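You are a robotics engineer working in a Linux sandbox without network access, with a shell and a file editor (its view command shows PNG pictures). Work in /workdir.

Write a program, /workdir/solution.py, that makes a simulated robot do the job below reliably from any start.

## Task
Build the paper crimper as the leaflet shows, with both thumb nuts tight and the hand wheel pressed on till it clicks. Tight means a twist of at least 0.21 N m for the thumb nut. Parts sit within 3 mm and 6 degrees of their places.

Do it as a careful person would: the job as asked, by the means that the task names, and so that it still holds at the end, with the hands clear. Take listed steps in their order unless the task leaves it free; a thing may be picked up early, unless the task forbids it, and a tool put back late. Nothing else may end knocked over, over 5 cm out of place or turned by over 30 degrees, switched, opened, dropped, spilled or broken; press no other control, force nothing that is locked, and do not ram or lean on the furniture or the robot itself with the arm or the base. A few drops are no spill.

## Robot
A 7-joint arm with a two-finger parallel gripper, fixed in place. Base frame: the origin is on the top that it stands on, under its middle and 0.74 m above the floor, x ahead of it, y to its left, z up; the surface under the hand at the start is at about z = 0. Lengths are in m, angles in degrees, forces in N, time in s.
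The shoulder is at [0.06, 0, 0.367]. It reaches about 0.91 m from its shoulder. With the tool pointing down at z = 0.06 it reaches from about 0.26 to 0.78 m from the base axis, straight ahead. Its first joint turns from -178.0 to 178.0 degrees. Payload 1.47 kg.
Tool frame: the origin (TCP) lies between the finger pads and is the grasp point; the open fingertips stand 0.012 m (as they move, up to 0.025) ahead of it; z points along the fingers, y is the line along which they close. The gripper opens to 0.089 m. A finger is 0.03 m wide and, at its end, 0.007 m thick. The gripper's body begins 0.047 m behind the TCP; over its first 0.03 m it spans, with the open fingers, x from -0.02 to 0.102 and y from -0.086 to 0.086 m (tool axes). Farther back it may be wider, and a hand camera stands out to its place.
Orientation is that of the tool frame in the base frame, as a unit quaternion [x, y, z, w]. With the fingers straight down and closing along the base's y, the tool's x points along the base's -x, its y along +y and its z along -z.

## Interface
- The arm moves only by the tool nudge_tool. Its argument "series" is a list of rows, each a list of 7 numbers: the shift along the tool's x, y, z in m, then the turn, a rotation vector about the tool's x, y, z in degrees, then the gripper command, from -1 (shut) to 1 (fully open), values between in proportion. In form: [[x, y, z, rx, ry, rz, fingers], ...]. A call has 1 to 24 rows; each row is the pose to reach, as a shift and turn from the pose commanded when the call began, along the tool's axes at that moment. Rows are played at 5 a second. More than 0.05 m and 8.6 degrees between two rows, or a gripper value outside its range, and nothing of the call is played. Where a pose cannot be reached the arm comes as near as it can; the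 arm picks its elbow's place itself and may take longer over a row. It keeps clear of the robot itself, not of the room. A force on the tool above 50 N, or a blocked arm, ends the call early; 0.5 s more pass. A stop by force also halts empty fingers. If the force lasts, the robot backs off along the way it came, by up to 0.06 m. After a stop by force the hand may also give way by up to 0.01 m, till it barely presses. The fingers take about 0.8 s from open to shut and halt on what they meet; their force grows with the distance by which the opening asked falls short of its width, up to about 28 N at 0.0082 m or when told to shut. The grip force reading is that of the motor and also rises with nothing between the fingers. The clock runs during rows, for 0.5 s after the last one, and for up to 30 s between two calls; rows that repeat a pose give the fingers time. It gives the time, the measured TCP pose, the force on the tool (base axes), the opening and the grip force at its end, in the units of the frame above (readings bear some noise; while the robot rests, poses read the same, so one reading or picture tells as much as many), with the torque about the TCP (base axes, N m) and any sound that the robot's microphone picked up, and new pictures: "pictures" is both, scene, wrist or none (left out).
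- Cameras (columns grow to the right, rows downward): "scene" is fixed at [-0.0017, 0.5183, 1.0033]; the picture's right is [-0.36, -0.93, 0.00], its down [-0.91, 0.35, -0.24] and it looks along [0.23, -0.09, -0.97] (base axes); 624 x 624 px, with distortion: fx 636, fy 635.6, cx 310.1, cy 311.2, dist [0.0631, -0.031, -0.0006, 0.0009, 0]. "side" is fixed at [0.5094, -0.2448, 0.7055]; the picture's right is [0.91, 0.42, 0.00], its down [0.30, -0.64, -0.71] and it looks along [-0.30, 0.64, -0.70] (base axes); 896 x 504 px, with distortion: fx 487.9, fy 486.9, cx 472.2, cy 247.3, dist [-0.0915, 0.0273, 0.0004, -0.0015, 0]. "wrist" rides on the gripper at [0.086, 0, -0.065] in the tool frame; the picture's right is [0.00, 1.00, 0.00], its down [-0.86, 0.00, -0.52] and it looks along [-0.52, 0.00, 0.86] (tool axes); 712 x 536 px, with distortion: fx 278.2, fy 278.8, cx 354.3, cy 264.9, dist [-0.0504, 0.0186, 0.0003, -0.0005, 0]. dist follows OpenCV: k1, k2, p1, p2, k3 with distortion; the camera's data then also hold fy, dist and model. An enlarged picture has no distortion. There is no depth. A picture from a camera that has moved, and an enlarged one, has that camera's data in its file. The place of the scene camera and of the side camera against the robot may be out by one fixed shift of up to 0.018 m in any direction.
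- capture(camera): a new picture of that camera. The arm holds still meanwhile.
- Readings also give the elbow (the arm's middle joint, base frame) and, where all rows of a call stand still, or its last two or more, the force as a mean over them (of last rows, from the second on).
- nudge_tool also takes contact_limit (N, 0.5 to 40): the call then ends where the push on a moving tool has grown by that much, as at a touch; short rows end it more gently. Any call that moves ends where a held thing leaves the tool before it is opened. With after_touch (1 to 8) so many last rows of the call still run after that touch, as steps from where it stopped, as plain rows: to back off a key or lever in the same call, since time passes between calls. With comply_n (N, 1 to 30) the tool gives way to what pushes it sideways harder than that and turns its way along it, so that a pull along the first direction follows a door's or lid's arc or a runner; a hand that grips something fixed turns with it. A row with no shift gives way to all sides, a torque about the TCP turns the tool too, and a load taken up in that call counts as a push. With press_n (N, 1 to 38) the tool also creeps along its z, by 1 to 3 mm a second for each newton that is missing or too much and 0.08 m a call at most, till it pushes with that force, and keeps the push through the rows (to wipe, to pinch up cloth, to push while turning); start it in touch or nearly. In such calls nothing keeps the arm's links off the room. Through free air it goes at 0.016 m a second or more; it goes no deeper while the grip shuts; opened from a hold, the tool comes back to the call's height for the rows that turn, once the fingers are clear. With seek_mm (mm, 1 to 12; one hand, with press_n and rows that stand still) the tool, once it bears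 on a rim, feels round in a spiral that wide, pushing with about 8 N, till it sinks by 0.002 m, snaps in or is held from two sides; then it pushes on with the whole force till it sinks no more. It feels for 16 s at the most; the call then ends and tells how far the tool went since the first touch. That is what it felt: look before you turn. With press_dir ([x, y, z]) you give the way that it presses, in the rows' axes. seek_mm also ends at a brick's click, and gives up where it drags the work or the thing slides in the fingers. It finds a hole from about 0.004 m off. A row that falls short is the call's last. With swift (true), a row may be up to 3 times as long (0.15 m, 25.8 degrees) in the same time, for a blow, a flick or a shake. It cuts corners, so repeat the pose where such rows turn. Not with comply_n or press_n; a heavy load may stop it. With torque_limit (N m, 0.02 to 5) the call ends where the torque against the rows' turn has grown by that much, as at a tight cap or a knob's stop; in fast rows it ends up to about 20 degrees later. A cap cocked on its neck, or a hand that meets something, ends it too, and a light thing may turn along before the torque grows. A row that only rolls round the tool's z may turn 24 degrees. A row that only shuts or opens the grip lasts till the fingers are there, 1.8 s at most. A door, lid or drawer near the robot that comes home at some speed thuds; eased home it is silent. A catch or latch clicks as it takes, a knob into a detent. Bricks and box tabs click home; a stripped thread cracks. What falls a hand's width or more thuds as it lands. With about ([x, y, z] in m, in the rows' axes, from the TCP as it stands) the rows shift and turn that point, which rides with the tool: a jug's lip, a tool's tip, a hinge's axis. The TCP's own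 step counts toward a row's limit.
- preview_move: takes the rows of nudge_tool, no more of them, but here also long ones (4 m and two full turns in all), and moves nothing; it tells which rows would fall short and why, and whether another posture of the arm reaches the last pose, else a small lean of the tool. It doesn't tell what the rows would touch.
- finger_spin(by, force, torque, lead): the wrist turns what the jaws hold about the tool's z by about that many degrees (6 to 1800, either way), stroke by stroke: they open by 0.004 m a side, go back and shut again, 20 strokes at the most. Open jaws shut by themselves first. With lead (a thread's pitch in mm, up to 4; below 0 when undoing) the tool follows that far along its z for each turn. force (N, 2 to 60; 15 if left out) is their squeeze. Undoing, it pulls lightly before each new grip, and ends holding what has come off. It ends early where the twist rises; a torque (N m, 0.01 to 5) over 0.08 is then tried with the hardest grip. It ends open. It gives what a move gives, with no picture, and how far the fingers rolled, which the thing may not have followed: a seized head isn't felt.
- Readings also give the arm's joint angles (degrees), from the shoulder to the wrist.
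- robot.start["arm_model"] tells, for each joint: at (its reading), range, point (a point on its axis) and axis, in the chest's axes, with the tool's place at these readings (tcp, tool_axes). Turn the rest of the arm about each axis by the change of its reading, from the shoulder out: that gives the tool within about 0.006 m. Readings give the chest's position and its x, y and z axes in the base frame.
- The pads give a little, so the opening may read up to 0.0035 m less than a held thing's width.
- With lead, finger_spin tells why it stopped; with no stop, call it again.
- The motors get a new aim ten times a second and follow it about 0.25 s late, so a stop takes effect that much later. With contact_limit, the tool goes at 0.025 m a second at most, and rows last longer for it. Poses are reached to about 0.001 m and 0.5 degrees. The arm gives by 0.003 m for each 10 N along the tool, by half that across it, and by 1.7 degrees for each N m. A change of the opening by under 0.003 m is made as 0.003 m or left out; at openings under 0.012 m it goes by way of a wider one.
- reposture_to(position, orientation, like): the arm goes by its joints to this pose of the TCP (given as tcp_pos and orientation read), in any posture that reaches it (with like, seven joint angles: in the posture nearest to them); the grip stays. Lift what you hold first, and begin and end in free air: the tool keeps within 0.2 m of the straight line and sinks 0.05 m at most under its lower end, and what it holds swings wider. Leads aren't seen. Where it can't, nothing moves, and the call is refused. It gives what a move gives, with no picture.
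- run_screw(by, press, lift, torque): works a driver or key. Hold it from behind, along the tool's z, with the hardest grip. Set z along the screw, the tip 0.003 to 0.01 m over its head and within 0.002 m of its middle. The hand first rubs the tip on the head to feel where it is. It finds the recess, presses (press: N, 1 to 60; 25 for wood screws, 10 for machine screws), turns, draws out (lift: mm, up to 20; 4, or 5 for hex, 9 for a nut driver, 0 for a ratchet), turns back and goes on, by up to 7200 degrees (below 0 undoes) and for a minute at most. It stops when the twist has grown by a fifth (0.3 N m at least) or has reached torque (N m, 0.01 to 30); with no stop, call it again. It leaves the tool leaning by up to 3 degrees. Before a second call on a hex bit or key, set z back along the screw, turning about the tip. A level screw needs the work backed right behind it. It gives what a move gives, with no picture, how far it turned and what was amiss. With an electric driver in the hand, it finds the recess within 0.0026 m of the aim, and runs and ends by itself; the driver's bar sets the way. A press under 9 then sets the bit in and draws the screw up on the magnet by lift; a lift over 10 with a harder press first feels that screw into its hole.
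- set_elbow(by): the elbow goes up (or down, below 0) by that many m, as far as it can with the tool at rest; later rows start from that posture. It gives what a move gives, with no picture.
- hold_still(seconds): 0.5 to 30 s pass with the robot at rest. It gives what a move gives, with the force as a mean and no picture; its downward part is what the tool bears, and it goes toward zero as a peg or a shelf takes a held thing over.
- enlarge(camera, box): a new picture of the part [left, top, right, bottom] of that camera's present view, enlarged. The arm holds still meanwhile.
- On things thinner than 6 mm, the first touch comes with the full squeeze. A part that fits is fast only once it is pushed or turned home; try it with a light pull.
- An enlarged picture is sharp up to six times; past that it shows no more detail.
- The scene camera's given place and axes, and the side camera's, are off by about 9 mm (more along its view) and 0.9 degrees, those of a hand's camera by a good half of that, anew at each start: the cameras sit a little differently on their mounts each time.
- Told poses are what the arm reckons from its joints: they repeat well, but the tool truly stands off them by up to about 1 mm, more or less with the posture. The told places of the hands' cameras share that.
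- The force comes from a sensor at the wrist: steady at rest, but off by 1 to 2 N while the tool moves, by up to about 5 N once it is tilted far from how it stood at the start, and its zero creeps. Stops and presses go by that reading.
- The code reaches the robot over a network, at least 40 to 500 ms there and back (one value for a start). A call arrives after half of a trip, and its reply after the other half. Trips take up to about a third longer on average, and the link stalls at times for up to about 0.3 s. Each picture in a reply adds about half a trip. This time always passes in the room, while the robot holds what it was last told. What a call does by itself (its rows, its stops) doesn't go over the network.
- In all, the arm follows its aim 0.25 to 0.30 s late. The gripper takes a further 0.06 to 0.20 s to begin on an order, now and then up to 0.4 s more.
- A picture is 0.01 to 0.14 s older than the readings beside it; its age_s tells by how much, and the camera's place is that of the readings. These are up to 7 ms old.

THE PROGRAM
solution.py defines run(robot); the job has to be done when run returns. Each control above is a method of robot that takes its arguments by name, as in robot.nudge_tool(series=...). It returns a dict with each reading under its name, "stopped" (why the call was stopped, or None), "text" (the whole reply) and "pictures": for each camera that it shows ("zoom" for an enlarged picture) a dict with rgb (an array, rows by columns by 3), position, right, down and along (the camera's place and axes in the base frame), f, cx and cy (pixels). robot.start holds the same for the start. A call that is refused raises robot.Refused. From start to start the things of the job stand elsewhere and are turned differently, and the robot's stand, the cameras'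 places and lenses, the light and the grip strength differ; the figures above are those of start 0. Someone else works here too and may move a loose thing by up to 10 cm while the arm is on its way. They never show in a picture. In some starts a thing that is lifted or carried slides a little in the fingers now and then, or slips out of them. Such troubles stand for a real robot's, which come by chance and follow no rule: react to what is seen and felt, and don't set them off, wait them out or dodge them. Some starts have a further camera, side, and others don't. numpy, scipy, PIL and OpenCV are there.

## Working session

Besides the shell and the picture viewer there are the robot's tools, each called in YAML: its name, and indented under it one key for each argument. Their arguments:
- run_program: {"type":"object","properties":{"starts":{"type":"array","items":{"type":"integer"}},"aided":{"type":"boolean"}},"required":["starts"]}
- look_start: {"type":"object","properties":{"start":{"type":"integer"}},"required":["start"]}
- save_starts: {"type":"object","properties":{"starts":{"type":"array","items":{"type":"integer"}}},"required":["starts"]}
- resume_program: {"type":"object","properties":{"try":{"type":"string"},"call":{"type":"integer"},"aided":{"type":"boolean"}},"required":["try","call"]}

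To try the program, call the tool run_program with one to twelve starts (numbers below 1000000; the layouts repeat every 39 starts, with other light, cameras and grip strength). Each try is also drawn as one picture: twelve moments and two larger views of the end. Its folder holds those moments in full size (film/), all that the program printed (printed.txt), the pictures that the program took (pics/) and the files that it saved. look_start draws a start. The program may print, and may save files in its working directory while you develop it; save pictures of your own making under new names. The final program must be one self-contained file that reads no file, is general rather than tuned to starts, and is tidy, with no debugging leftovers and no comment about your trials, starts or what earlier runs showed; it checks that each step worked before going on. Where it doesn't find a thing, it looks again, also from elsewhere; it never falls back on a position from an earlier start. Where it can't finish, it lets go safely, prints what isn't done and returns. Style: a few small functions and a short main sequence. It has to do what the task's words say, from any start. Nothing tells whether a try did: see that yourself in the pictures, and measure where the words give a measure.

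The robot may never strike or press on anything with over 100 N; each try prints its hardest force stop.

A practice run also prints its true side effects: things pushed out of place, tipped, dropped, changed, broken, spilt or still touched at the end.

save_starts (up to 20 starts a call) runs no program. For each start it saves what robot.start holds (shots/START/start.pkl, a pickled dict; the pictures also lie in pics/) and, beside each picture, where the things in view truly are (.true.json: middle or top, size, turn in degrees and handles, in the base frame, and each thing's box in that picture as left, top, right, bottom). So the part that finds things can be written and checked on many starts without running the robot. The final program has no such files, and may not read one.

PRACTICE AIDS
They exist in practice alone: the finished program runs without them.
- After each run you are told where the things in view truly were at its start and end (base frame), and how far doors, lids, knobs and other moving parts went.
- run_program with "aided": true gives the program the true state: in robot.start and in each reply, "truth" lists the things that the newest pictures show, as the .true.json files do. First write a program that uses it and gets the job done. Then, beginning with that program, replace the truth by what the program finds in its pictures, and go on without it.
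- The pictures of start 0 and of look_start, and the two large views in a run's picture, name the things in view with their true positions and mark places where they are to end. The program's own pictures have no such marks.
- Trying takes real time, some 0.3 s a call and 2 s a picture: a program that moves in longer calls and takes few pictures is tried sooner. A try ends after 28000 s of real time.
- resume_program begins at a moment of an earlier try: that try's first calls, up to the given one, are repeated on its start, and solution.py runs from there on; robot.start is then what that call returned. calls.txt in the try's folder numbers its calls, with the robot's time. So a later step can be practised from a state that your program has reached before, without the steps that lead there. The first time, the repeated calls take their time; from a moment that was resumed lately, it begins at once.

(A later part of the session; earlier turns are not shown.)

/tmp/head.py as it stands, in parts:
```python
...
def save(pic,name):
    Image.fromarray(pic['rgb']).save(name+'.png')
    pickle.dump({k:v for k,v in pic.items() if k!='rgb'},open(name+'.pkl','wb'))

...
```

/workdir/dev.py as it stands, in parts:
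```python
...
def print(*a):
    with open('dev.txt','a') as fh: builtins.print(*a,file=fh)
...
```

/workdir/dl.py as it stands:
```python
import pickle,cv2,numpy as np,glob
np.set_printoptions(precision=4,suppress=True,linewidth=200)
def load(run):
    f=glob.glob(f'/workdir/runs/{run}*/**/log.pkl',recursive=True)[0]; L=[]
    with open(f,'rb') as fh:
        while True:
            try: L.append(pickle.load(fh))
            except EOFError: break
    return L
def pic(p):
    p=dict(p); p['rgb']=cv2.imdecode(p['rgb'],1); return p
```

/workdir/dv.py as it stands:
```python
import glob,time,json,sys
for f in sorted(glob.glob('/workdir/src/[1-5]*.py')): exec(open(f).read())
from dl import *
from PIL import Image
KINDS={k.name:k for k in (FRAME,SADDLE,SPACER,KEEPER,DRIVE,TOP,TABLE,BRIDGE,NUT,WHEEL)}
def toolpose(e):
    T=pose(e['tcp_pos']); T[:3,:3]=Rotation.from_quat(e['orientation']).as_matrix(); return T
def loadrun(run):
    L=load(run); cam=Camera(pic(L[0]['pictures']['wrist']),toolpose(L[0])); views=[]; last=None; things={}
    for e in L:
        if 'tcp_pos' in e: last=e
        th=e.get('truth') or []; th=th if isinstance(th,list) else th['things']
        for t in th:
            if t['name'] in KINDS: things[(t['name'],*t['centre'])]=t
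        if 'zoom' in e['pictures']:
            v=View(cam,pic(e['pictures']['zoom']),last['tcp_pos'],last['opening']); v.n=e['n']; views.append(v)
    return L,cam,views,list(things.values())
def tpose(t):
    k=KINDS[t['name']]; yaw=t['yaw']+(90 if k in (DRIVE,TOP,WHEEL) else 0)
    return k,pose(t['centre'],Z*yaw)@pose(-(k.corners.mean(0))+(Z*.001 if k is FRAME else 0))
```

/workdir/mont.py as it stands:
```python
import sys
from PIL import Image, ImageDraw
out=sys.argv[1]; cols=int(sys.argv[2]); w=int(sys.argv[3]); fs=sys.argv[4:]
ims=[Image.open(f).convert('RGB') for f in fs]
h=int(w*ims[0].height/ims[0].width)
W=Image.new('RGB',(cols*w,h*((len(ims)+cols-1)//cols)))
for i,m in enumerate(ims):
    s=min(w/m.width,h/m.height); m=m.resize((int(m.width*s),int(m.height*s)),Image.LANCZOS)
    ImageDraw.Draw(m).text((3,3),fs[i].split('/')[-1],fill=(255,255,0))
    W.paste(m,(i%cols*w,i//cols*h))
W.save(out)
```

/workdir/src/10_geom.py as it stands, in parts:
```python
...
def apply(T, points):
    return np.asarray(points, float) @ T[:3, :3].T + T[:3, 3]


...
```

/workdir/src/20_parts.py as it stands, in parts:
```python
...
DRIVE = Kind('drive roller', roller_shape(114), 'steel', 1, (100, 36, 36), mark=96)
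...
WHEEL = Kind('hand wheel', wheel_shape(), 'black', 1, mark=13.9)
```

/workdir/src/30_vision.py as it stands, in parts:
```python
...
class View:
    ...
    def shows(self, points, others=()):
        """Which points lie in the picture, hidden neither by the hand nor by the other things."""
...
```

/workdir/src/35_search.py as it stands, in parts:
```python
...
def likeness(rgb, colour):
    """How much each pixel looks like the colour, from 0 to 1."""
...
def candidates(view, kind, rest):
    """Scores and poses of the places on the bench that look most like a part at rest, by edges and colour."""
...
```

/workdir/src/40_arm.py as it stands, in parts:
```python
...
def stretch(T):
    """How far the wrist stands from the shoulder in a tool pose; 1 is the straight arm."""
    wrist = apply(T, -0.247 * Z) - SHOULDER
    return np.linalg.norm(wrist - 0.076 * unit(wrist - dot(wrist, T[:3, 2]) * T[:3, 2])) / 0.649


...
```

```bash
cd /workdir; for s in 40 44; do echo "#### $s"; sed -n '/STEP 13/,$p' runs/017_start$s/dev.txt | cut -c1-150 | head -70; done
```

```text
#### 40
== STEP 13 hand wheel after call 847 t=1848.4
   [848] repost t=16.1 [ 99. -25.   3. 141.   1.  65.  -1.] [-0.7 -0.1  0.1]
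   [851] f wheel 0.38 by [ 3.   2.  -0.4  0.  -0.   6. ] at [-138.   162.6   27.4] -176.7
   [851] f wheel 0.37 by [-0.  -0.  -0.   0.  -0.   0.2] at [-138.   162.6   27.4] -176.6
   [852] f wheel 0.26 by [ 1.1  0.4 -0.  -0.   0.  -1.8] at [156.  209.7  27.8] 164.3
   [852] f wheel 0.17 by [-0.4  4.5 -0.4  0.   0.  -1.4] at [155.6 214.2  27.3] -17.2
   [856] f wheel 0.86 by [ 0.4 -2.   1.6 -0.5 -0.  -1. ] at [353.5  -8.7  29.4] -88.8
   [856] f wheel 0.87 by [ 0.  -0.2  0.3 -0.1 -0.   0. ] at [353.5  -8.9  29.7] -88.7
   [859] f wheel 0.72 by [-0.1  0.7  0.2 -0.   0.  -0.3] at [353.4  -8.2  29.8] -89.0
   [859] f wheel 0.72 by [ 0. -0.  0. -0.  0. -0.] at [353.4  -8.2  29.8] -89.0
   [862] f wheel 0.63 by [-0.2  0.  -0.2  0.  -0.   0.7] at [353.2  -8.2  29.6] -88.3
   [862] f wheel 0.67 by [ 0.1  0.2 -0.1 -0.   0.  -0.4] at [353.3  -8.   29.5] -88.7
   [868] f frame 0.83 by [-0. -1. -0.  0.  0. -0.] at [234.3 349.6  -0.6] -93.2
   [869] f wheel 0.61 by [ 0.2 -0.2 -0.1 -0.  -0.1 -0.3] at [227.  212.3 201.4] -93.1
   [869] f wheel 0.61 by [ 0.2 -0.2 -0.1 -0.  -0.1 -0.3] at [227.  212.3 201.4] -93.1
   [872] f wheel 0.62 by [ 0.1  0.  -0.2 -0.  -0.3 -0.1] at [227.1 212.   50.9] -92.8
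   [872] f wheel 0.61 by [ 0.1  0.  -0.2 -0.  -0.3 -0.1] at [227.1 212.   50.9] -92.8
   [872] f frame 0.68 by [ 0.1  0.4  0.   0.   0.  -0.1] at [234.5 350.   -0.6] -93.3
   [873] entry [25.11  0.05  0.32] [ 0.21  0.15 -0.1 ] [0.3, -0.5, -0.3] 0.0499
   [875] nudge_tool STOP stopped in row 6: the fo [0.8, -1.2, 0.2] [0.01, 0.1, 0.02]
   [875] end [19.3  -0.28  0.39] [-0.18 -0.43 -0.25] [0.8, -1.2, 0.2] 0.0499
   [877] entry [21.49  0.36 -0.15] [ 0.07 -0.18  0.06] [-0.2, -0.5, -0.2] 0.0499
   [879] nudge_tool STOP stopped in row 5: the fo [-0.2, 0.3, 1.1] [0.03, 0.02, 0.03]
   [879] end [18.43  0.76  0.48] [-0.03  0.55  0.15] [-0.2, 0.3, 1.1] 0.0499
   [881] entry [20.19 -0.66  0.34] [-0.11  0.3   0.07] [-0.1, -0.4, -0.3] 0.0499
   [882] nudge_tool STOP stopped in row 5: the fo [0.0, -0.5, 0.1] [0.02, 0.02, 0.02]
   [882] end [19.41 -0.53  0.22] [-0.03  0.23 -0.18] [0.0, -0.5, 0.1] 0.0499
   [884] entry [21.54 -0.52 -0.35] [ 0.22 -0.17 -0.26] [0.1, -0.4, 0.0] 0.0499
   [886] nudge_tool STOP stopped in row 4: the fo [0.4, -0.8, 0.3] [0.06, 0.09, 0.03]
   [886] end [19.53 -0.02 -0.51] [-0.18  0.06  0.07] [0.4, -0.8, 0.3] 0.0499
   [889] f wheel 0.64 by [ 0.  -0.  -0.2 -0.  -1.4 -0. ] at [226.3 212.1  51.2] -93.1
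   [889] f wheel 0.64 by [ 0.  -0.  -0.2  0.  -1.4 -0. ] at [226.3 212.1  51.2] -93.1
   [889] f frame 0.66 by [ 0.1  0.1 -0.   0.   0.  -0. ] at [234.5 350.1  -0.6] -93.3
   [890] entry [24.68  0.36  0.47] [ 0.02  0.15 -0.1 ] [0.4, -0.5, -0.6] 0.0499
   [892] end [13.78 -0.07  0.86] [ 0.02  0.15 -0.1 ] [0.3, -0.7, 0.2] 0.0499
   [894] f frame 0.77 by [-0.1 -0.3  0.  -0.   0.   0.1] at [234.4 349.7  -0.6] -93.2
   [894] press 0 [11.8  -0.2   0.79] [-0.38 -0.1  -0.24] [-0.5, -1.4, 3.6] 0.0499
     frame moved [ 0.34 -0.08  0.01] [ 1.7  -0.39  3.63]
   [896] f frame 0.74 by [-0.1 -0.2  0.  -0.   0.   0. ] at [234.4 349.6  -0.6] -93.1
   [896] press 0 [ 8.28 -0.16  0.82] [0.44 0.08 0.27] [0.4, -0.8, 3.6] 0.0499
     frame moved [ 0.5  -0.13  0.02] [0.77 0.36 3.5 ]
   [898] f frame 0.64 by [-0.2 -0.1  0.  -0.   0.   0.3] at [234.2 349.5  -0.6] -92.8
   [898] press 0 [ 7.28 -0.19  0.66] [ 0.03 -0.17 -0.64] [0.0, -3.1, 7.2] 0.0499
     frame moved [ 0.57 -0.3   0.02] [3.03 0.23 7.13]
   [900] f frame 0.63 by [-0.2 -0.2  0.  -0.   0.   0.1] at [234.  349.3  -0.6] -92.7
   [900] press 0 [4.71 0.17 0.51] [-0.37  0.23 -0.18] [-1.5, -4.8, 10.8] 0.0499
     frame moved [ 0.79 -0.52  0.03] [ 4.66 -1.36 11.08]
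   [901] NOTE heard: snap
   [902] f frame 0.79 by [ 0.2  0.1 -0.  -0.   0.  -0.1] at [234.1 349.4  -0.6] -92.9
   [902] press 0 [2.04 0.42 0.84] [ 0.05 -0.17  0.02] [-0.1, -7.0, 12.8] 0.0499
     frame moved [ 0.67 -0.35  0.03] [ 6.71  0.34 12.69]
   [904] f frame 0.66 by [-0.1  0.  -0.  -0.   0.   0.1] at [234.  349.4  -0.6] -92.8
   [904] press 0 [1.97 0.22 0.68] [ 0.06 -0.49 -0.08] [1.0, -13.4, 17.4] 0.0499
     frame moved [ 0.64 -0.46  0.03] [13.26  1.98 17.26]
   [906] f frame 0.62 by [ 0.   0.1  0.  -0.   0.  -0. ] at [234.  349.5  -0.6] -92.8
   [906] press 0 [ 0.62 -0.16 -0.7 ] [-0.19 -0.25 -0.05] [1.5, -17.7, 18.2] 0.0496
     frame moved [ 0.54 -0.46  0.04] [17.48  3.19 18.41]
   [908] f frame 0.74 by [-0.1  0.3  0.  -0.  -0.  -0.1] at [233.9 349.9  -0.5] -92.9
   [908] press 0 [-0.33 -0.44 -1.79] [-0.11 -0.17 -0.01] [1.9, -20.7, 16.2] 0.0496
     frame moved [ 0.21 -0.6   0.05] [20.51  3.41 16.29]
   [910] f frame 0.64 by [ 0.2  0.4 -0.   0.  -0.  -0.3] at [234.1 350.3  -0.6] -93.2
   [910] press 0 [-0.83 -0.83 -2.38] [-0.27 -0.66  0.16] [3.0, -24.8, 12.1] 0.0496
     frame moved [-0.21 -0.45  0.05] [24.32  4.48 12.36]
   [912] f frame 0.72 by [ 0.3  0.7  0.  -0.   0.  -0.4] at [234.4 351.   -0.5] -93.5
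   [912] press 0 [-2.54 -1.02 -2.5 ] [-0.37 -0.09  0.23] [0.8, -25.6, 6.7] 0.0496
     frame moved [-0.93 -0.18  0.06] [25.73  3.28  6.72]
   [914] f frame 0.56 by [-0.5  0.9  0.  -0.   0.  -0.2] at [233.9 351.9  -0.5] -93.8
   [914] press 0 [-8.76 -0.11 -1.88] [-0.05  0.08  0.61] [-0.6, -18.8, -1.4] 0.0496
     frame moved [-1.77 -0.77  0.07] [20.96  0.8  -0.67]
   [916] f frame 0.58 by [-0.1  0.6  0.  -0.   0.  -0.4] at [233.8 352.5  -0.5] -94.2
#### 44
== STEP 13 hand wheel after call 436 t=1102.6
   [440] f wheel 0.40 by [-2.3  0.6  0.1 -0.  -0.   5.5] at [133.4 194.1  27.9] -179.5
   [440] f wheel 0.44 by [ 0.3 -0.1 -0.   0.   0.   0.6] at [133.7 194.   27.9] 1.1
   [441] f wheel 0.41 by [  0.1  -0.7  -0.5  -0.    0.  -10.3] at [-137.8  190.3   27.3] -179.4
   [441] f wheel 0.40 by [ 0.2 -0.1 -0.   0.   0.  -1.1] at [-137.6  190.2   27.2] 179.5
   [445] f wheel 0.84 by [-1.  -1.7  3.  -0.4 -0.  -0.7] at [ 359.4 -109.4   30.8] -91.0
   [445] f wheel 0.85 by [-0.1 -0.3  0.5 -0.1 -0.   0. ] at [ 359.3 -109.8   31.3] -91.0
   [448] f wheel 0.76 by [ 0.4 -0.5 -0.5  0.   0.  -0.3] at [ 359.7 -110.3   30.7] -91.3
   [448] f wheel 0.76 by [ 0.  0. -0.  0.  0. -0.] at [ 359.7 -110.2   30.7] -91.3
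   [451] f wheel 0.70 by [ 0.3 -0.3 -0.4  0.1 -0.   0.2] at [ 360.  -110.5   30.3] -91.1
   [451] f wheel 0.65 by [-0.1  0.5 -0.1  0.  -0.  -0.1] at [ 359.9 -110.    30.2] -91.2
   [457] f frame 0.80 by [-0.6  0.5 -0.   0.   0.   0.1] at [227.2 249.3   0.5] -94.0
   [458] f wheel 0.69 by [ 1.1  0.1 -0.2  0.  -0.2 -0.1] at [271.1 143.6 200.8] -94.0
   [458] f wheel 0.70 by [ 1.1  0.1 -0.3 -0.  -0.3 -0.1] at [271.1 143.5 200.9] -94.0
   [461] f wheel 0.68 by [ 0.2  0.  -0.1  0.  -0.  -0.1] at [216.8 113.   52.2] -94.2
   [461] f wheel 0.68 by [ 0.2  0.  -0.2  0.  -0.  -0.1] at [216.7 113.   52.2] -94.2
   [461] f frame 0.55 by [-0.  -0.6 -0.   0.  -0.  -0.1] at [227.1 248.7   0.4] -94.1
   [462] entry [25.03  0.25  0.06] [-0.12  0.05  0.37] [0.0, 0.4, -0.6] 0.0496
   [464] nudge_tool STOP stopped in row 5: the fo [0.0, 0.7, 0.3] [-0.05, -0.05, 0.01]
   [464] end [15.89  0.24  0.26] [-0.22  0.13 -0.04] [0.0, 0.7, 0.3] 0.0496
   [466] f frame 0.84 by [ 0.1  1.   0.  -0.  -0.  -0. ] at [227.3 249.7   0.5] -94.1
   [466] press 0 [14.74  0.34  0.31] [ 0.11 -0.02 -0.04] [0.0, 1.1, 2.6] 0.0496
     frame moved [-1.01  0.07  0.01] [ 0.28 -0.21  2.95]
   [468] f frame 0.77 by [ 0.2  0.   0.  -0.   0.  -0. ] at [227.5 249.8   0.5] -94.1
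   [468] press 0 [13.03 -0.06  0.47] [ 0.03 -0.1  -0.02] [0.3, -0.9, 3.7] 0.0496
     frame moved [-1.06  0.24  0.04] [0.78 0.52 3.65]
   [470] f frame 0.80 by [ 0.1 -0.1  0.  -0.   0.  -0.1] at [227.5 249.6   0.5] -94.2
   [470] press 0 [10.61 -0.23  0.36] [ 0.2  -0.1   0.04] [0.6, -2.5, 7.0] 0.0496
     frame moved [-0.93  0.33  0.04] [2.33 0.7  6.95]
   [472] f frame 0.77 by [ 0.1 -0.2 -0.   0.   0.   0. ] at [227.6 249.5   0.5] -94.2
   [472] press 0 [ 7.48 -0.21  0.1 ] [-0.29  0.05  0.04] [-0.3, -2.6, 6.8] 0.0496
     frame moved [-0.78  0.4   0.03] [ 2.62 -0.06  6.93]
   [473] NOTE heard: snap
   [474] f frame 0.82 by [-0.  -0.7 -0.   0.  -0.   0.1] at [227.5 248.7   0.4] -94.1
   [474] press 0 [ 4.31 -0.17  0.4 ] [ 0.28 -0.18  0.02] [0.1, -2.5, 8.2] 0.0496
     frame moved [-0.05  0.41 -0.01] [ 4.62 -0.62  7.54]
   [476] f frame 0.80 by [-0.   0.5 -0.   0.   0.   0. ] at [227.5 249.2   0.4] -94.1
   [476] press 0 [4.35 0.1  0.56] [-0.19 -0.52  0.11] [-2.5, -12.5, 12.3] 0.0496
     frame moved [-0.51  0.33 -0.03] [12.75 -1.78 12.4 ]
   [478] f frame 0.82 by [-0.2  0.4  0.  -0.   0.   0. ] at [227.3 249.6   0.4] -94.1
   [478] press 0 [3.62 0.31 0.21] [-0.11 -0.76 -0.31] [-4.1, -20.8, 14.5] 0.0496
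     frame moved [-0.89  0.1  -0.03] [20.94 -2.61 14.97]
   [480] f frame 0.80 by [ 0.2 -0.1  0.  -0.   0.  -0. ] at [227.5 249.5   0.4] -94.1
   [480] press 0 [ 0.91  0.29 -1.27] [-0.04 -0.03  0.26] [-3.9, -22.7, 11.9] 0.0496
     frame moved [-0.84  0.28 -0.02] [23.06 -2.34 12.16]
   [482] f frame 0.80 by [ 0.2  1.9  0.  -0.  -0.  -0. ] at [227.6 251.5   0.4] -94.1
   [482] press 0 [-1.8   0.67 -2.51] [ 0.02  0.38 -0.03] [-1.7, -19.2, 2.5] 0.0496
     frame moved [-2.79  0.31 -0.02] [23.91 -1.89  5.46]
   [484] f frame 0.60 by [ 0.6  1.8  0.  -0.   0.  -0.3] at [228.2 253.3   0.5] -94.4
   [484] press 0 [-5.62  0.91 -1.82] [0.01 0.54 0.26] [-3.0, -20.4, -1.8] 0.0496
     frame moved [-4.65  0.77  0.01] [20.81 -1.23 -2.13]
   [486] f frame 0.59 by [-0.   2.3  0.   0.   0.  -0.2] at [228.2 255.6   0.5] -94.6
   [486] press 2.5 [-5.77  0.68 -2.03] [-0.16  0.54  0.32] [-1.1, -20.5, -0.1] 0.0496
     frame moved [-2.3  -0.23  0.  ] [20.36  0.84 -0.5 ]
   [488] f frame 0.72 by [-0.1  0.7 -0.   0.  -0.   0.1] at [228.1 256.4   0.5] -94.6
   [488] press 2.5 [-5.03  0.72 -2.02] [-0.16  0.54  0.26] [-0.4, -19.9, 1.4] 0.0496
     frame moved [-3.04 -0.37 -0.01] [20.81  0.78  2.06]
   [490] f frame 0.70 by [ 0.2  0.8 -0.  -0.  -0.  -0.1] at [228.3 257.2   0.5] -94.6
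   [490] press 2.5 [-4.21  0.51 -2.3 ] [-0.25  0.61  0.18] [0.6, -21.6, 4.5] 0.0496
     frame moved [-3.86 -0.22 -0.01] [21.8   2.26  4.92]
   [492] f frame 0.77 by [-0.   2.   0.  -0.   0.   0.1] at [228.3 259.2   0.5] -94.6
   [492] press 2.5 [-2.29  0.53 -2.49] [0.32 0.72 0.09] [2.4, -21.6, 6.0] 0.0496
     frame moved [-5.9  -0.38 -0.  ] [22.14  3.75  7.63]
   [494] f frame 0.81 by [-0.1  0.1  0.  -0.   0.   0.1] at [228.2 259.4   0.5] -94.5
   [494] press 5 [-2.13  0.34 -2.62] [ 0.41  0.64 -0.03] [1.6, -24.5, 12.4] 0.0496
     frame moved [-0.13 -0.09  0.01] [26.57  2.83 15.51]
   [495] NOTE out of reach, approached as far as the arm can: row 1 (row 1: joint 2, 7 at its end (1 is at the shoulder); short by 0.005 m and 1.0 deg
   [496] f frame 0.81 by [ 0.1  0.1  0.  -0.   0.  -0. ] at [228.3 259.5   0.5] -94.5
   [496] press 5 [-2.11  0.24 -2.72] [0.57 0.65 0.05] [1.6, -28.0, 16.3] 0.0496
Traceback (most recent call last):
```

```bash
cd /workdir; for s in 40 44 70 53; do echo "#### $s"; grep -h 'STEP\|MISHAP\|NOT SEEN\|calib' runs/017_start$s/dev.txt | sed 's/== STEP //; s/after call//' | tr '\n' ';' | cut -c1-1500; echo; done
```

```text
#### 40
calibration 2.508292580096679;0 brass saddle  46 t=73.7;MISHAP it slipped out of the fingers;1 brass saddle  90 t=150.3;2 drive roller  119 t=198.6;MISHAP it is nowhere to be seen;MISHAP it is nowhere to be seen;MISHAP it is not where it was seen;3 white spacer  515 t=942.6;4 white spacer  543 t=996.7;5 top roller  571 t=1044.7;6 black keeper  599 t=1106.6;7 black keeper  633 t=1167.1;8 feed table  667 t=1221.3;9 feed table  695 t=1288.7;MISHAP it is not where it was seen;10 crimper bridge  756 t=1382.3;11 thumb nut  787 t=1451.1;12 thumb nut  817 t=1659.2;13 hand wheel  847 t=1848.4;NOT SEEN IN PLACE;

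#### 44
calibration 1.829463807770567;0 brass saddle  46 t=75.4;1 brass saddle  74 t=128.3;2 drive roller  103 t=179.6;3 white spacer  132 t=250.0;4 white spacer  163 t=305.7;5 top roller  191 t=356.4;6 black keeper  219 t=423.2;7 black keeper  253 t=483.7;8 feed table  284 t=536.3;9 feed table  312 t=594.4;10 crimper bridge  345 t=647.8;11 thumb nut  376 t=711.4;12 thumb nut  406 t=912.5;13 hand wheel  436 t=1102.6;

#### 70
calibration 3.101007685856796;0 brass saddle  46 t=75.9;1 brass saddle  74 t=127.3;2 drive roller  103 t=177.2;3 white spacer  142 t=261.0;4 white spacer  170 t=310.2;5 top roller  198 t=359.4;6 black keeper  226 t=422.2;7 black keeper  260 t=481.8;8 feed table  297 t=539.0;9 feed table  325 t=595.7;10 crimper bridge  353 t=642.6;11 thumb nut  384 t=704.6;12 thumb nut  414 t=908.5;13 hand wheel  444 t=1096.6;MISHAP it is not where it was seen;MISHAP it is not where it was seen;MISHAP it is not where it was seen;MISHAP it is not where it was seen;MISHAP it is not where it was seen;

#### 53
calibration 1.268862937856691;0 brass saddle  46 t=71.7;1 brass saddle  74 t=122.7;2 drive roller  103 t=169.8;3 white spacer  140 t=250.1;4 white spacer  168 t=301.1;5 top roller  196 t=347.7;MISHAP the robot refused: it found no way there; nothing moved;
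```

```bash
cd /workdir; sed -n '/STEP 2/,/STEP 3/p' runs/017_start40/dev.txt | grep -v repost | awk '/ f /{if($1!=l){printf "\n%s ",$1; l=$1; at=$0; sub(/.* at /,"",at); printf "%s: ",at}; printf "%s ",$4; next}{printf "\n%s",$0}' | cut -c1-120 | head -50; sed -n '/STEP 13/,$p' runs/017_start70/dev.txt | cut -c1-120 | head -16;  sed -n '/STEP 9/,/STEP 10/p' runs/017_start40/dev.txt | cut -c1-120 | head -16
```

```text
== STEP 2 drive roller after call 119 t=198.6
[124] [471.8 499.9  20.5] -89.8: 0.49 0.49 0.50 0.49 
[125] [251.1 702.2  20.8] -0.3: 0.30 0.33 0.32 0.33 
[129] [479.7 302.   20.4] -87.4: 0.38 0.38 0.39 0.38 
[130] [617.1 242.8  21.1] 168.2: 0.22 0.37 0.37 0.41 
[134] [466.9 232.3  20.9] 86.4: 0.57 0.56 0.41 0.57 
[135] [490.4 188.5  20.8] -90.2: 0.46 0.39 0.32 0.46 
[139] [478.5 196.4  20.2] 90.3: 0.41 0.39 0.38 0.41 
[140] [516.9 179.7  20.6] -89.5: 0.38 0.30 0.36 0.40 
[144] [  88.4 -298.7   21. ] -1.9: 0.42 0.39 0.42 0.41 
[145] [  88.8 -299.9   21.7] -1.2: 0.47 0.40 0.47 0.40 
[179] [470.5 498.9  21.6] -89.8: 0.52 0.52 0.50 0.52 
[180] [234.  702.1  21.3] -0.1: 0.33 0.33 0.34 0.30 
[184] [473.4 302.1  21.4] -89.4: 0.31 0.36 0.38 0.47 
[185] [479.  187.9  21.2] -89.5: 0.49 0.46 0.45 0.52 
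[189] [490.5 189.2  21. ] -90.0: 0.48 0.44 0.36 0.47 
[190] [468.3 232.6  21.2] 89.9: 0.55 0.52 0.43 0.54 
[194] [  86.4 -302.6   20.5] 0.1: 0.42 0.43 0.39 0.42 
[195] [256.8 -97.2  21. ] -90.3: 0.37 0.38 0.38 0.35 
[199] [516.9 179.8  20.7] -89.5: 0.39 0.32 0.39 0.35 
[200] [176.4 134.1  20.1] 91.2: 0.38 0.43 0.42 0.43 
[234] [471.4 500.   20.7] -89.9: 0.51 0.53 0.53 0.53 
[235] [225.8 702.1  21.5] -0.3: 0.35 0.37 0.36 0.35 
[239] [476.8 302.3  20.9] -85.9: 0.41 0.38 0.37 0.36 
[240] [480.5 189.   20.8] -88.2: 0.45 0.48 0.45 0.50 
[244] [490.1 189.   20.9] -90.0: 0.43 0.42 0.34 0.43 
[245] [467.5 232.3  20.9] 89.1: 0.56 0.57 0.61 0.57 
[249] [469.6 298.9  21. ] -92.3: 0.40 0.40 0.40 0.42 
[250] [756.9 431.5  21.6] -89.0: 0.18 0.19 0.17 0.20 
[254] [484.8 189.6  22.4] 87.5: 0.34 0.41 0.32 0.42 
[255] [473.9 233.7  20.4] 90.4: 0.47 0.41 0.36 0.51 
MISHAP it is nowhere to be seen
[262] [484.3 190.1  22.8] 87.1: 0.34 0.41 0.32 0.41 
[263] [465.4 234.6  19.9] 94.5: 0.38 0.33 0.37 0.38 
[267] [480.9 307.   21. ] -94.3: 0.35 0.41 0.38 0.38 
[268] [480.1 188.9  21.6] -87.7: 0.44 0.45 0.48 0.46 
[272] [479.2 299.   20.4] 87.8: 0.48 0.38 0.41 0.48 
[273] [490.4 189.1  20.9] -89.9: 0.46 0.40 0.29 0.45 
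[277] [471.3 298.4  21.2] 90.4: 0.41 0.38 0.40 0.42 
[278] [367.9 319.9  20.9] 78.2: 0.33 0.37 0.37 0.36 
[282] [469.7 498.6  22. ] -91.7: 0.53 0.36 0.41 0.56 
[283] [227.7 708.5  21.7] 10.0: 0.28 0.31 0.34 0.30 
[317] [471.5 499.7  20.6] -89.6: 0.51 0.52 0.51 0.51 
[318] [204.3 702.4  20.8] -0.5: 0.36 0.34 0.34 0.36 
[322] [473.7 302.5  21.5] -89.5: 0.31 0.41 0.38 0.35 
[323] [480.1 189.2  21.5] -87.5: 0.47 0.45 0.48 0.51 
[327] [484.6 189.5  22.6] 87.5: 0.32 0.35 0.34 0.41 
[328] [359.  323.4  21.1] 78.1: 0.43 0.48 0.34 0.47 
[332] [490.7 291.5  20.9] 90.4: 0.43 0.43 0.35 0.51 
== STEP 13 hand wheel after call 444 t=1096.6
   [448] f wheel 0.12 by [ 1.4 -3.1  0.3 -0.  -0.   4.8] at [122.7 164.2  28.1] 94.6
   [448] f wheel 0.18 by [-0.1  0.2 -0.  -0.  -0.   0.8] at [122.6 164.4  28.1] -84.6
   [449] f wheel 0.00 by [16.  -7.3  0.6  0.4 -0.8 -1.1] at [284.2  26.   28.4] 157.5
   [449] f wheel 0.00 by [ 0.  0.  0.  0. -0. -0.] at [284.2  26.   28.4] 157.5
   [453] f wheel 0.55 by [-3.  -4.4  1.7  0.1 -0.1 -5. ] at [ 248.5 -263.9   29.5] 45.5
   [453] f wheel 0.90 by [ 0.   0.1  0.1  0.  -0.  -0.1] at [ 248.5 -263.8   29.6] -134.6
   [456] f wheel 0.55 by [-3.1  0.4  0.8 -0.1  0.1  0.3] at [ 245.4 -263.5   30.4] -134.2
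   [456] f wheel 0.57 by [-0.1 -0.1  0.2 -0.   0.  -0. ] at [ 245.4 -263.6   30.6] -134.3
MISHAP it is not where it was seen
   [464] f wheel 0.34 by [ 1.5  0.5  0.   0.  -0.1 -2.1] at [133.7 193.7  27.8] -178.0
   [464] f wheel 0.29 by [ 0.6  0.1  0.   0.  -0.  -0.9] at [134.3 193.8  27.9] 1.2
   [465] f wheel 0.00 by [ 0.  0.  0.  0.  0. -0.] at [285.9  28.9  27.8] 94.2
   [465] f wheel 0.00 by [ 0.  0.  0.  0.  0. -0.] at [285.9  28.9  27.8] 94.2
   [469] f wheel 0.54 by [-2.3 -2.3  1.6  0.1 -0.1  0. ] at [ 248.4 -264.    29.4] 45.5
   [469] f wheel 0.88 by [ 0.1  0.1  0.1  0.  -0.  -0. ] at [ 248.4 -263.9   29.5] -134.5
== STEP 9 feed table after call 695 t=1288.7
   [706] f table 0.67 by [ 1.3  0.1 -0.8 -2.6  1.6 -3.5] at [320.3 341.4   2.2] 85.2
   [706] f table 0.63 by [ 0.3  0.4  0.1 -1.1  1.1 -0.9] at [320.4 341.6   2.4] 84.3
   [709] f table 0.06 by [-0.5 -0.5  0.   0.   0.3 -0.5] at [319.8 341.1   2.4] -96.2
   [709] f table 0.07 by [-0.  -0.   0.1  0.1  0.  -0. ] at [319.8 341.1   2.5] -96.3
MISHAP it is not where it was seen
   [717] f table 0.26 by [-3.  -1.3 -2.2 -6.8 -6.7 -7.5] at [599.8 659.7   1. ] 142.2
   [717] f table 0.30 by [ 0.1  0.6  0.6  1.4 -0.  -0.7] at [599.9 660.6   1.5] 141.3
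   [718] f table 0.09 by [-1.   1.5 -0.1 -0.3 -0.9  0.2] at [787.7 387.8   2.9] 92.6
   [718] f table 0.17 by [-0.1  0.3 -0.1 -0.6  0.9 -0.4] at [787.5 388.    2.9] 92.2
   [722] f table 0.26 by [ 5.1 -0.7 -0.5 -1.3  0.3  0.5] at [364.4 247.9   2.5] -178.8
   [722] f table 0.33 by [-1.  -0.2  0.5  1.   0.6 -0.1] at [363.3 247.9   3. ] -178.9
   [723] f table 0.42 by [ -1.6   2.   -0.7 -11.7  -1.9   1.1] at [613.6 116.6   2.6] -16.3
   [723] f table 0.35 by [ 2.2 -0.6  0.6 -0.3 -0.2  0.1] at [615.9 116.    3.1] -16.2
   [730] f table 0.96 by [-1.8 -5.8  9.2  1.2 -1.  -1.3] at [363.9 684.   12.2] 124.3
   [730] f table 0.97 by [-0.2 -0.3  0.6 -0.2  0.  -0.1] at [363.7 683.6  12.8] 124.2
```

```bash
cd /workdir; python3 - <<'E'
from dl import *
L=load('017_start53')
for e in L[-4:]: print(e['n'],e['call'],e.get('tcp_pos'),e.get('orientation'),e.get('joint angles'))
E
ls runs/017_start70/fit*wheel* | head -20; python3 mont.py /tmp/m.jpg 3 520 runs/017_start40/fit{856,859,862,869,872}wheel.jpg $(ls runs/017_start70/fit*wheel* | sed -n 3,6p)
```

```text
207 enlarge None None None
208 nudge_tool [0.275, -0.0141, 0.0418] [0.71, 0.697, 0.073, -0.069] [122.7, -19.5, -131.6, 172.9, 34.9, -5.3, -134.0]
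209 nudge_tool [0.2751, -0.0142, 0.1021] [0.711, 0.696, 0.072, -0.069] [116.0, 21.4, -112.8, 172.8, 66.7, 34.2, -149.2]
210 nudge_tool [0.3099, -0.0169, 0.2199] [0.715, 0.699, -0.001, -0.002] [115.5, 69.1, -119.3, 162.8, 56.3, 78.3, -137.9]
runs/017_start70/fit448wheel.jpg
runs/017_start70/fit449wheel.jpg
runs/017_start70/fit453wheel.jpg
runs/017_start70/fit456wheel.jpg
runs/017_start70/fit464wheel.jpg
runs/017_start70/fit465wheel.jpg
runs/017_start70/fit469wheel.jpg
runs/017_start70/fit472wheel.jpg
runs/017_start70/fit480wheel.jpg
runs/017_start70/fit483wheel.jpg
runs/017_start70/fit491wheel.jpg
runs/017_start70/fit494wheel.jpg
runs/017_start70/fit502wheel.jpg
runs/017_start70/fit505wheel.jpg
```

View /tmp/m.jpg

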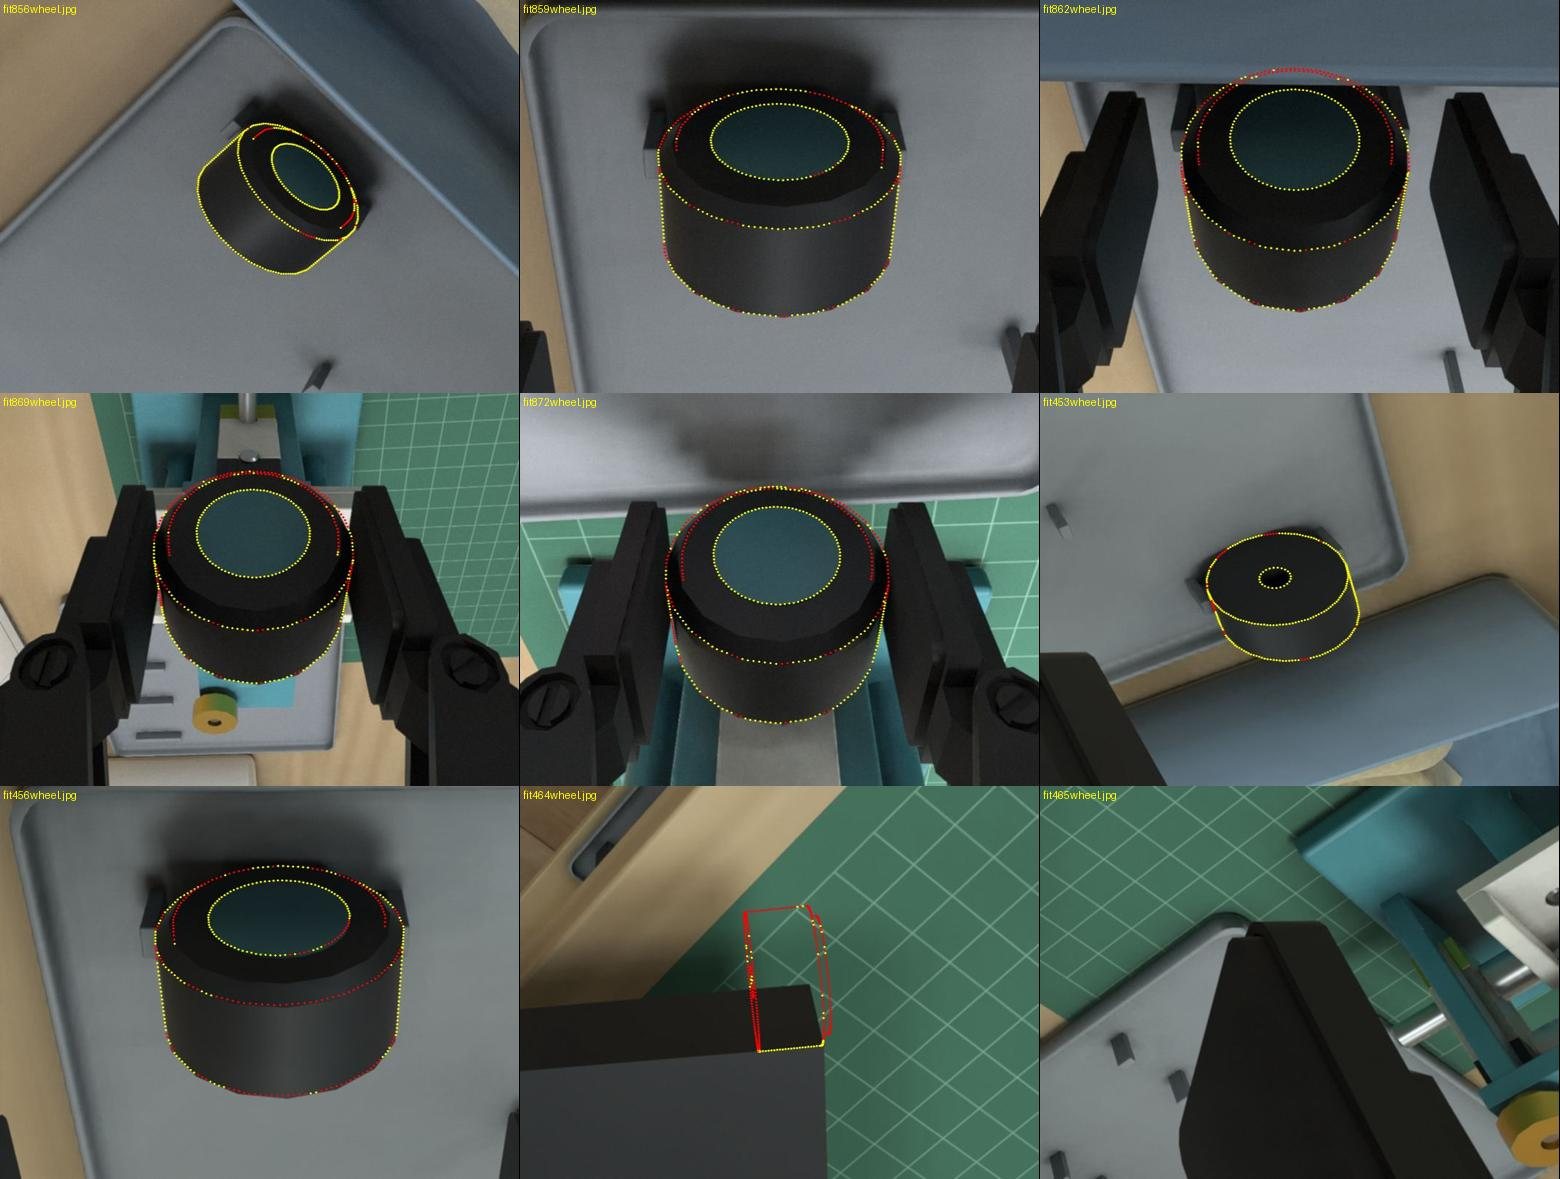

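```bash
cd /workdir; cat >> dv.py <<'E'
def calrun(run):
    L,cam,views,things=loadrun(run)
    cam.mount,frame,_=pickle.load(open(f'runs/{run}/state0.pkl','rb'))
    return L,cam,{v.n:v for v in views},things,frame
E
cat > t_a.py <<'E'
exec(open('dv.py').read())
L,cam,V,things,frame=calrun('017_start40')
t=[tpose(t)[1] for t in things if t['name']==DRIVE.name][0]
print([t for t in things if t['name']==WHEEL.name][0])
ims=[]
for n,v in V.items():
    if n<35 and v.shows(apply(t,DRIVE.corners)).mean()>0.4:
        c=candidates(v,DRIVE,0); print(n,[(round(float(s),2),int(np.linalg.norm((T-t)[:3,3])*1000)) for s,T in c]); ims.append(np.hstack([v.rgb,np.uint8(np.dstack([likeness(v.rgb,'steel')]*3)*255)]))
Image.fromarray(np.vstack(ims[:3])).save('/tmp/m.jpg')
rows=[]
for s in (40,44,53,70):
    for e in load(f'017_start{s}'):
        if 'joint angles' in e: rows.append((stretch(toolpose(e)),*e['joint angles'],e['tcp_pos'][2]))
rows=np.array(rows)
for lo in np.arange(0.25,0.55,0.025):
    r=rows[(rows[:,0]>=lo)&(rows[:,0]<lo+0.025)]
    if len(r): print(round(lo,3),len(r),'j2',r[:,2].min(),r[:,2].max(),'|j3|',np.percentile(abs(r[:,3]),[50,100]),'j4',r[:,4].max(),'j6',r[:,6].min())
print([(j['range']) for j in L[0]['arm_model']['joints']] if 'joints' in L[0]['arm_model'] else L[0]['arm_model'])
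E
python3 t_a.py
```

```text
{'name': 'hand wheel', 'centre': [0.351, -0.009, 0.029], 'size': [0.05, 0.05, 0.026], 'yaw': -179.0, 'tilt': 90, 'foot_top_z': [0.002, 0.056]}
3 [(0.69, 276), (0.64, 40), (0.64, 113), (0.62, 29), (0.59, 110), (0.57, 418), (0.57, 203), (0.57, 342)]
12 [(0.7, 307), (0.7, 338), (0.66, 292), (0.63, 413), (0.59, 415), (0.58, 290), (0.58, 48), (0.57, 15)]
15 [(0.66, 67), (0.66, 18), (0.65, 75), (0.65, 217), (0.61, 25), (0.61, 104), (0.6, 290), (0.59, 209)]
24 [(0.69, 77), (0.67, 21), (0.6, 291), (0.59, 104), (0.57, 175), (0.55, 220), (0.53, 27), (0.52, 319)]
27 [(0.68, 414), (0.62, 405), (0.61, 85), (0.6, 400), (0.6, 193), (0.59, 370), (0.57, 494), (0.56, 214)]
33 [(0.73, 306), (0.69, 335), (0.67, 289), (0.62, 411), (0.6, 44), (0.6, 15), (0.6, 405), (0.58, 288)]
34 [(0.65, 46), (0.63, 417), (0.6, 289), (0.59, 15), (0.58, 411), (0.53, 118), (0.51, 100), (0.49, 378)]
0.25 28 j2 -46.8 16.5 |j3| [ 15.9 131.6] j4 175.3 j6 -5.3
0.275 63 j2 -37.8 14.7 |j3| [17.  38.5] j4 171.9 j6 -2.1
0.3 81 j2 -48.8 69.1 |j3| [ 13.4 137.4] j4 169.1 j6 -3.7
0.325 53 j2 -35.4 11.4 |j3| [27.6 34.5] j4 165.8 j6 3.0
0.35 89 j2 -31.3 20.4 |j3| [26.2 57.1] j4 162.7 j6 1.7
0.375 64 j2 -43.4 20.0 |j3| [15.1 62.3] j4 159.4 j6 1.8
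0.4 287 j2 -27.5 21.5 |j3| [30.3 36.3] j4 156.4 j6 -2.6
0.425 13 j2 -32.3 -0.1 |j3| [ 4.5 30.4] j4 152.6 j6 26.6
0.45 61 j2 -35.0 18.7 |j3| [ 5.1 29.2] j4 149.9 j6 13.0
0.475 53 j2 -13.9 16.0 |j3| [ 7.7 35.8] j4 146.7 j6 28.2
0.5 218 j2 -25.8 15.1 |j3| [ 1.05 17.7 ] j4 143.4 j6 31.6
0.525 28 j2 -10.5 24.5 |j3| [3.25 6.3 ] j4 139.2 j6 17.5
0.55 52 j2 -27.0 29.8 |j3| [ 3.6 51.1] j4 136.7 j6 15.2
{'at': [74.46, 9.07, 5.77, 109.15, -1.04, 61.83, -99.35], 'range': [[-175.0, 175.0], [-116.0, 118.0], [-175.0, 175.0], [-3.0, 181.0], [-175.0, 175.0], [-95.0, 178.0], [-175.0, 175.0]], 'point': [[0.06, 0.0, 0.0], [0.06, 0.0, 0.0], [0.0724, 0.0445, 0.2894], [0.0811, 0.0956, 0.2811], [0.1375, 0.4294, 0.1878], [0.1375, 0.4294, 0.1878], [0.1498, 0.5044, 0.0908]], 'axis': [[0.0, 0.0, 1.0], [-0.9634, 0.2679, 0.0], [0.0422, 0.1519, 0.9875], [-0.9852, 0.1708, 0.0159], [0.1432, 0.8698, -0.4721], [-0.9867, 0.1624, -0.0001], [0.0001, 0.0, -1.0]], 'slides': [False, False, False, False, False, False, False], 'tcp': [0.1499, 0.5044, -0.059], 'tool_axes': [[-1.0, 0.0, -0.0001], [0.0, 1.0, 0.0], [0.0001, 0.0, -1.0]]}
```

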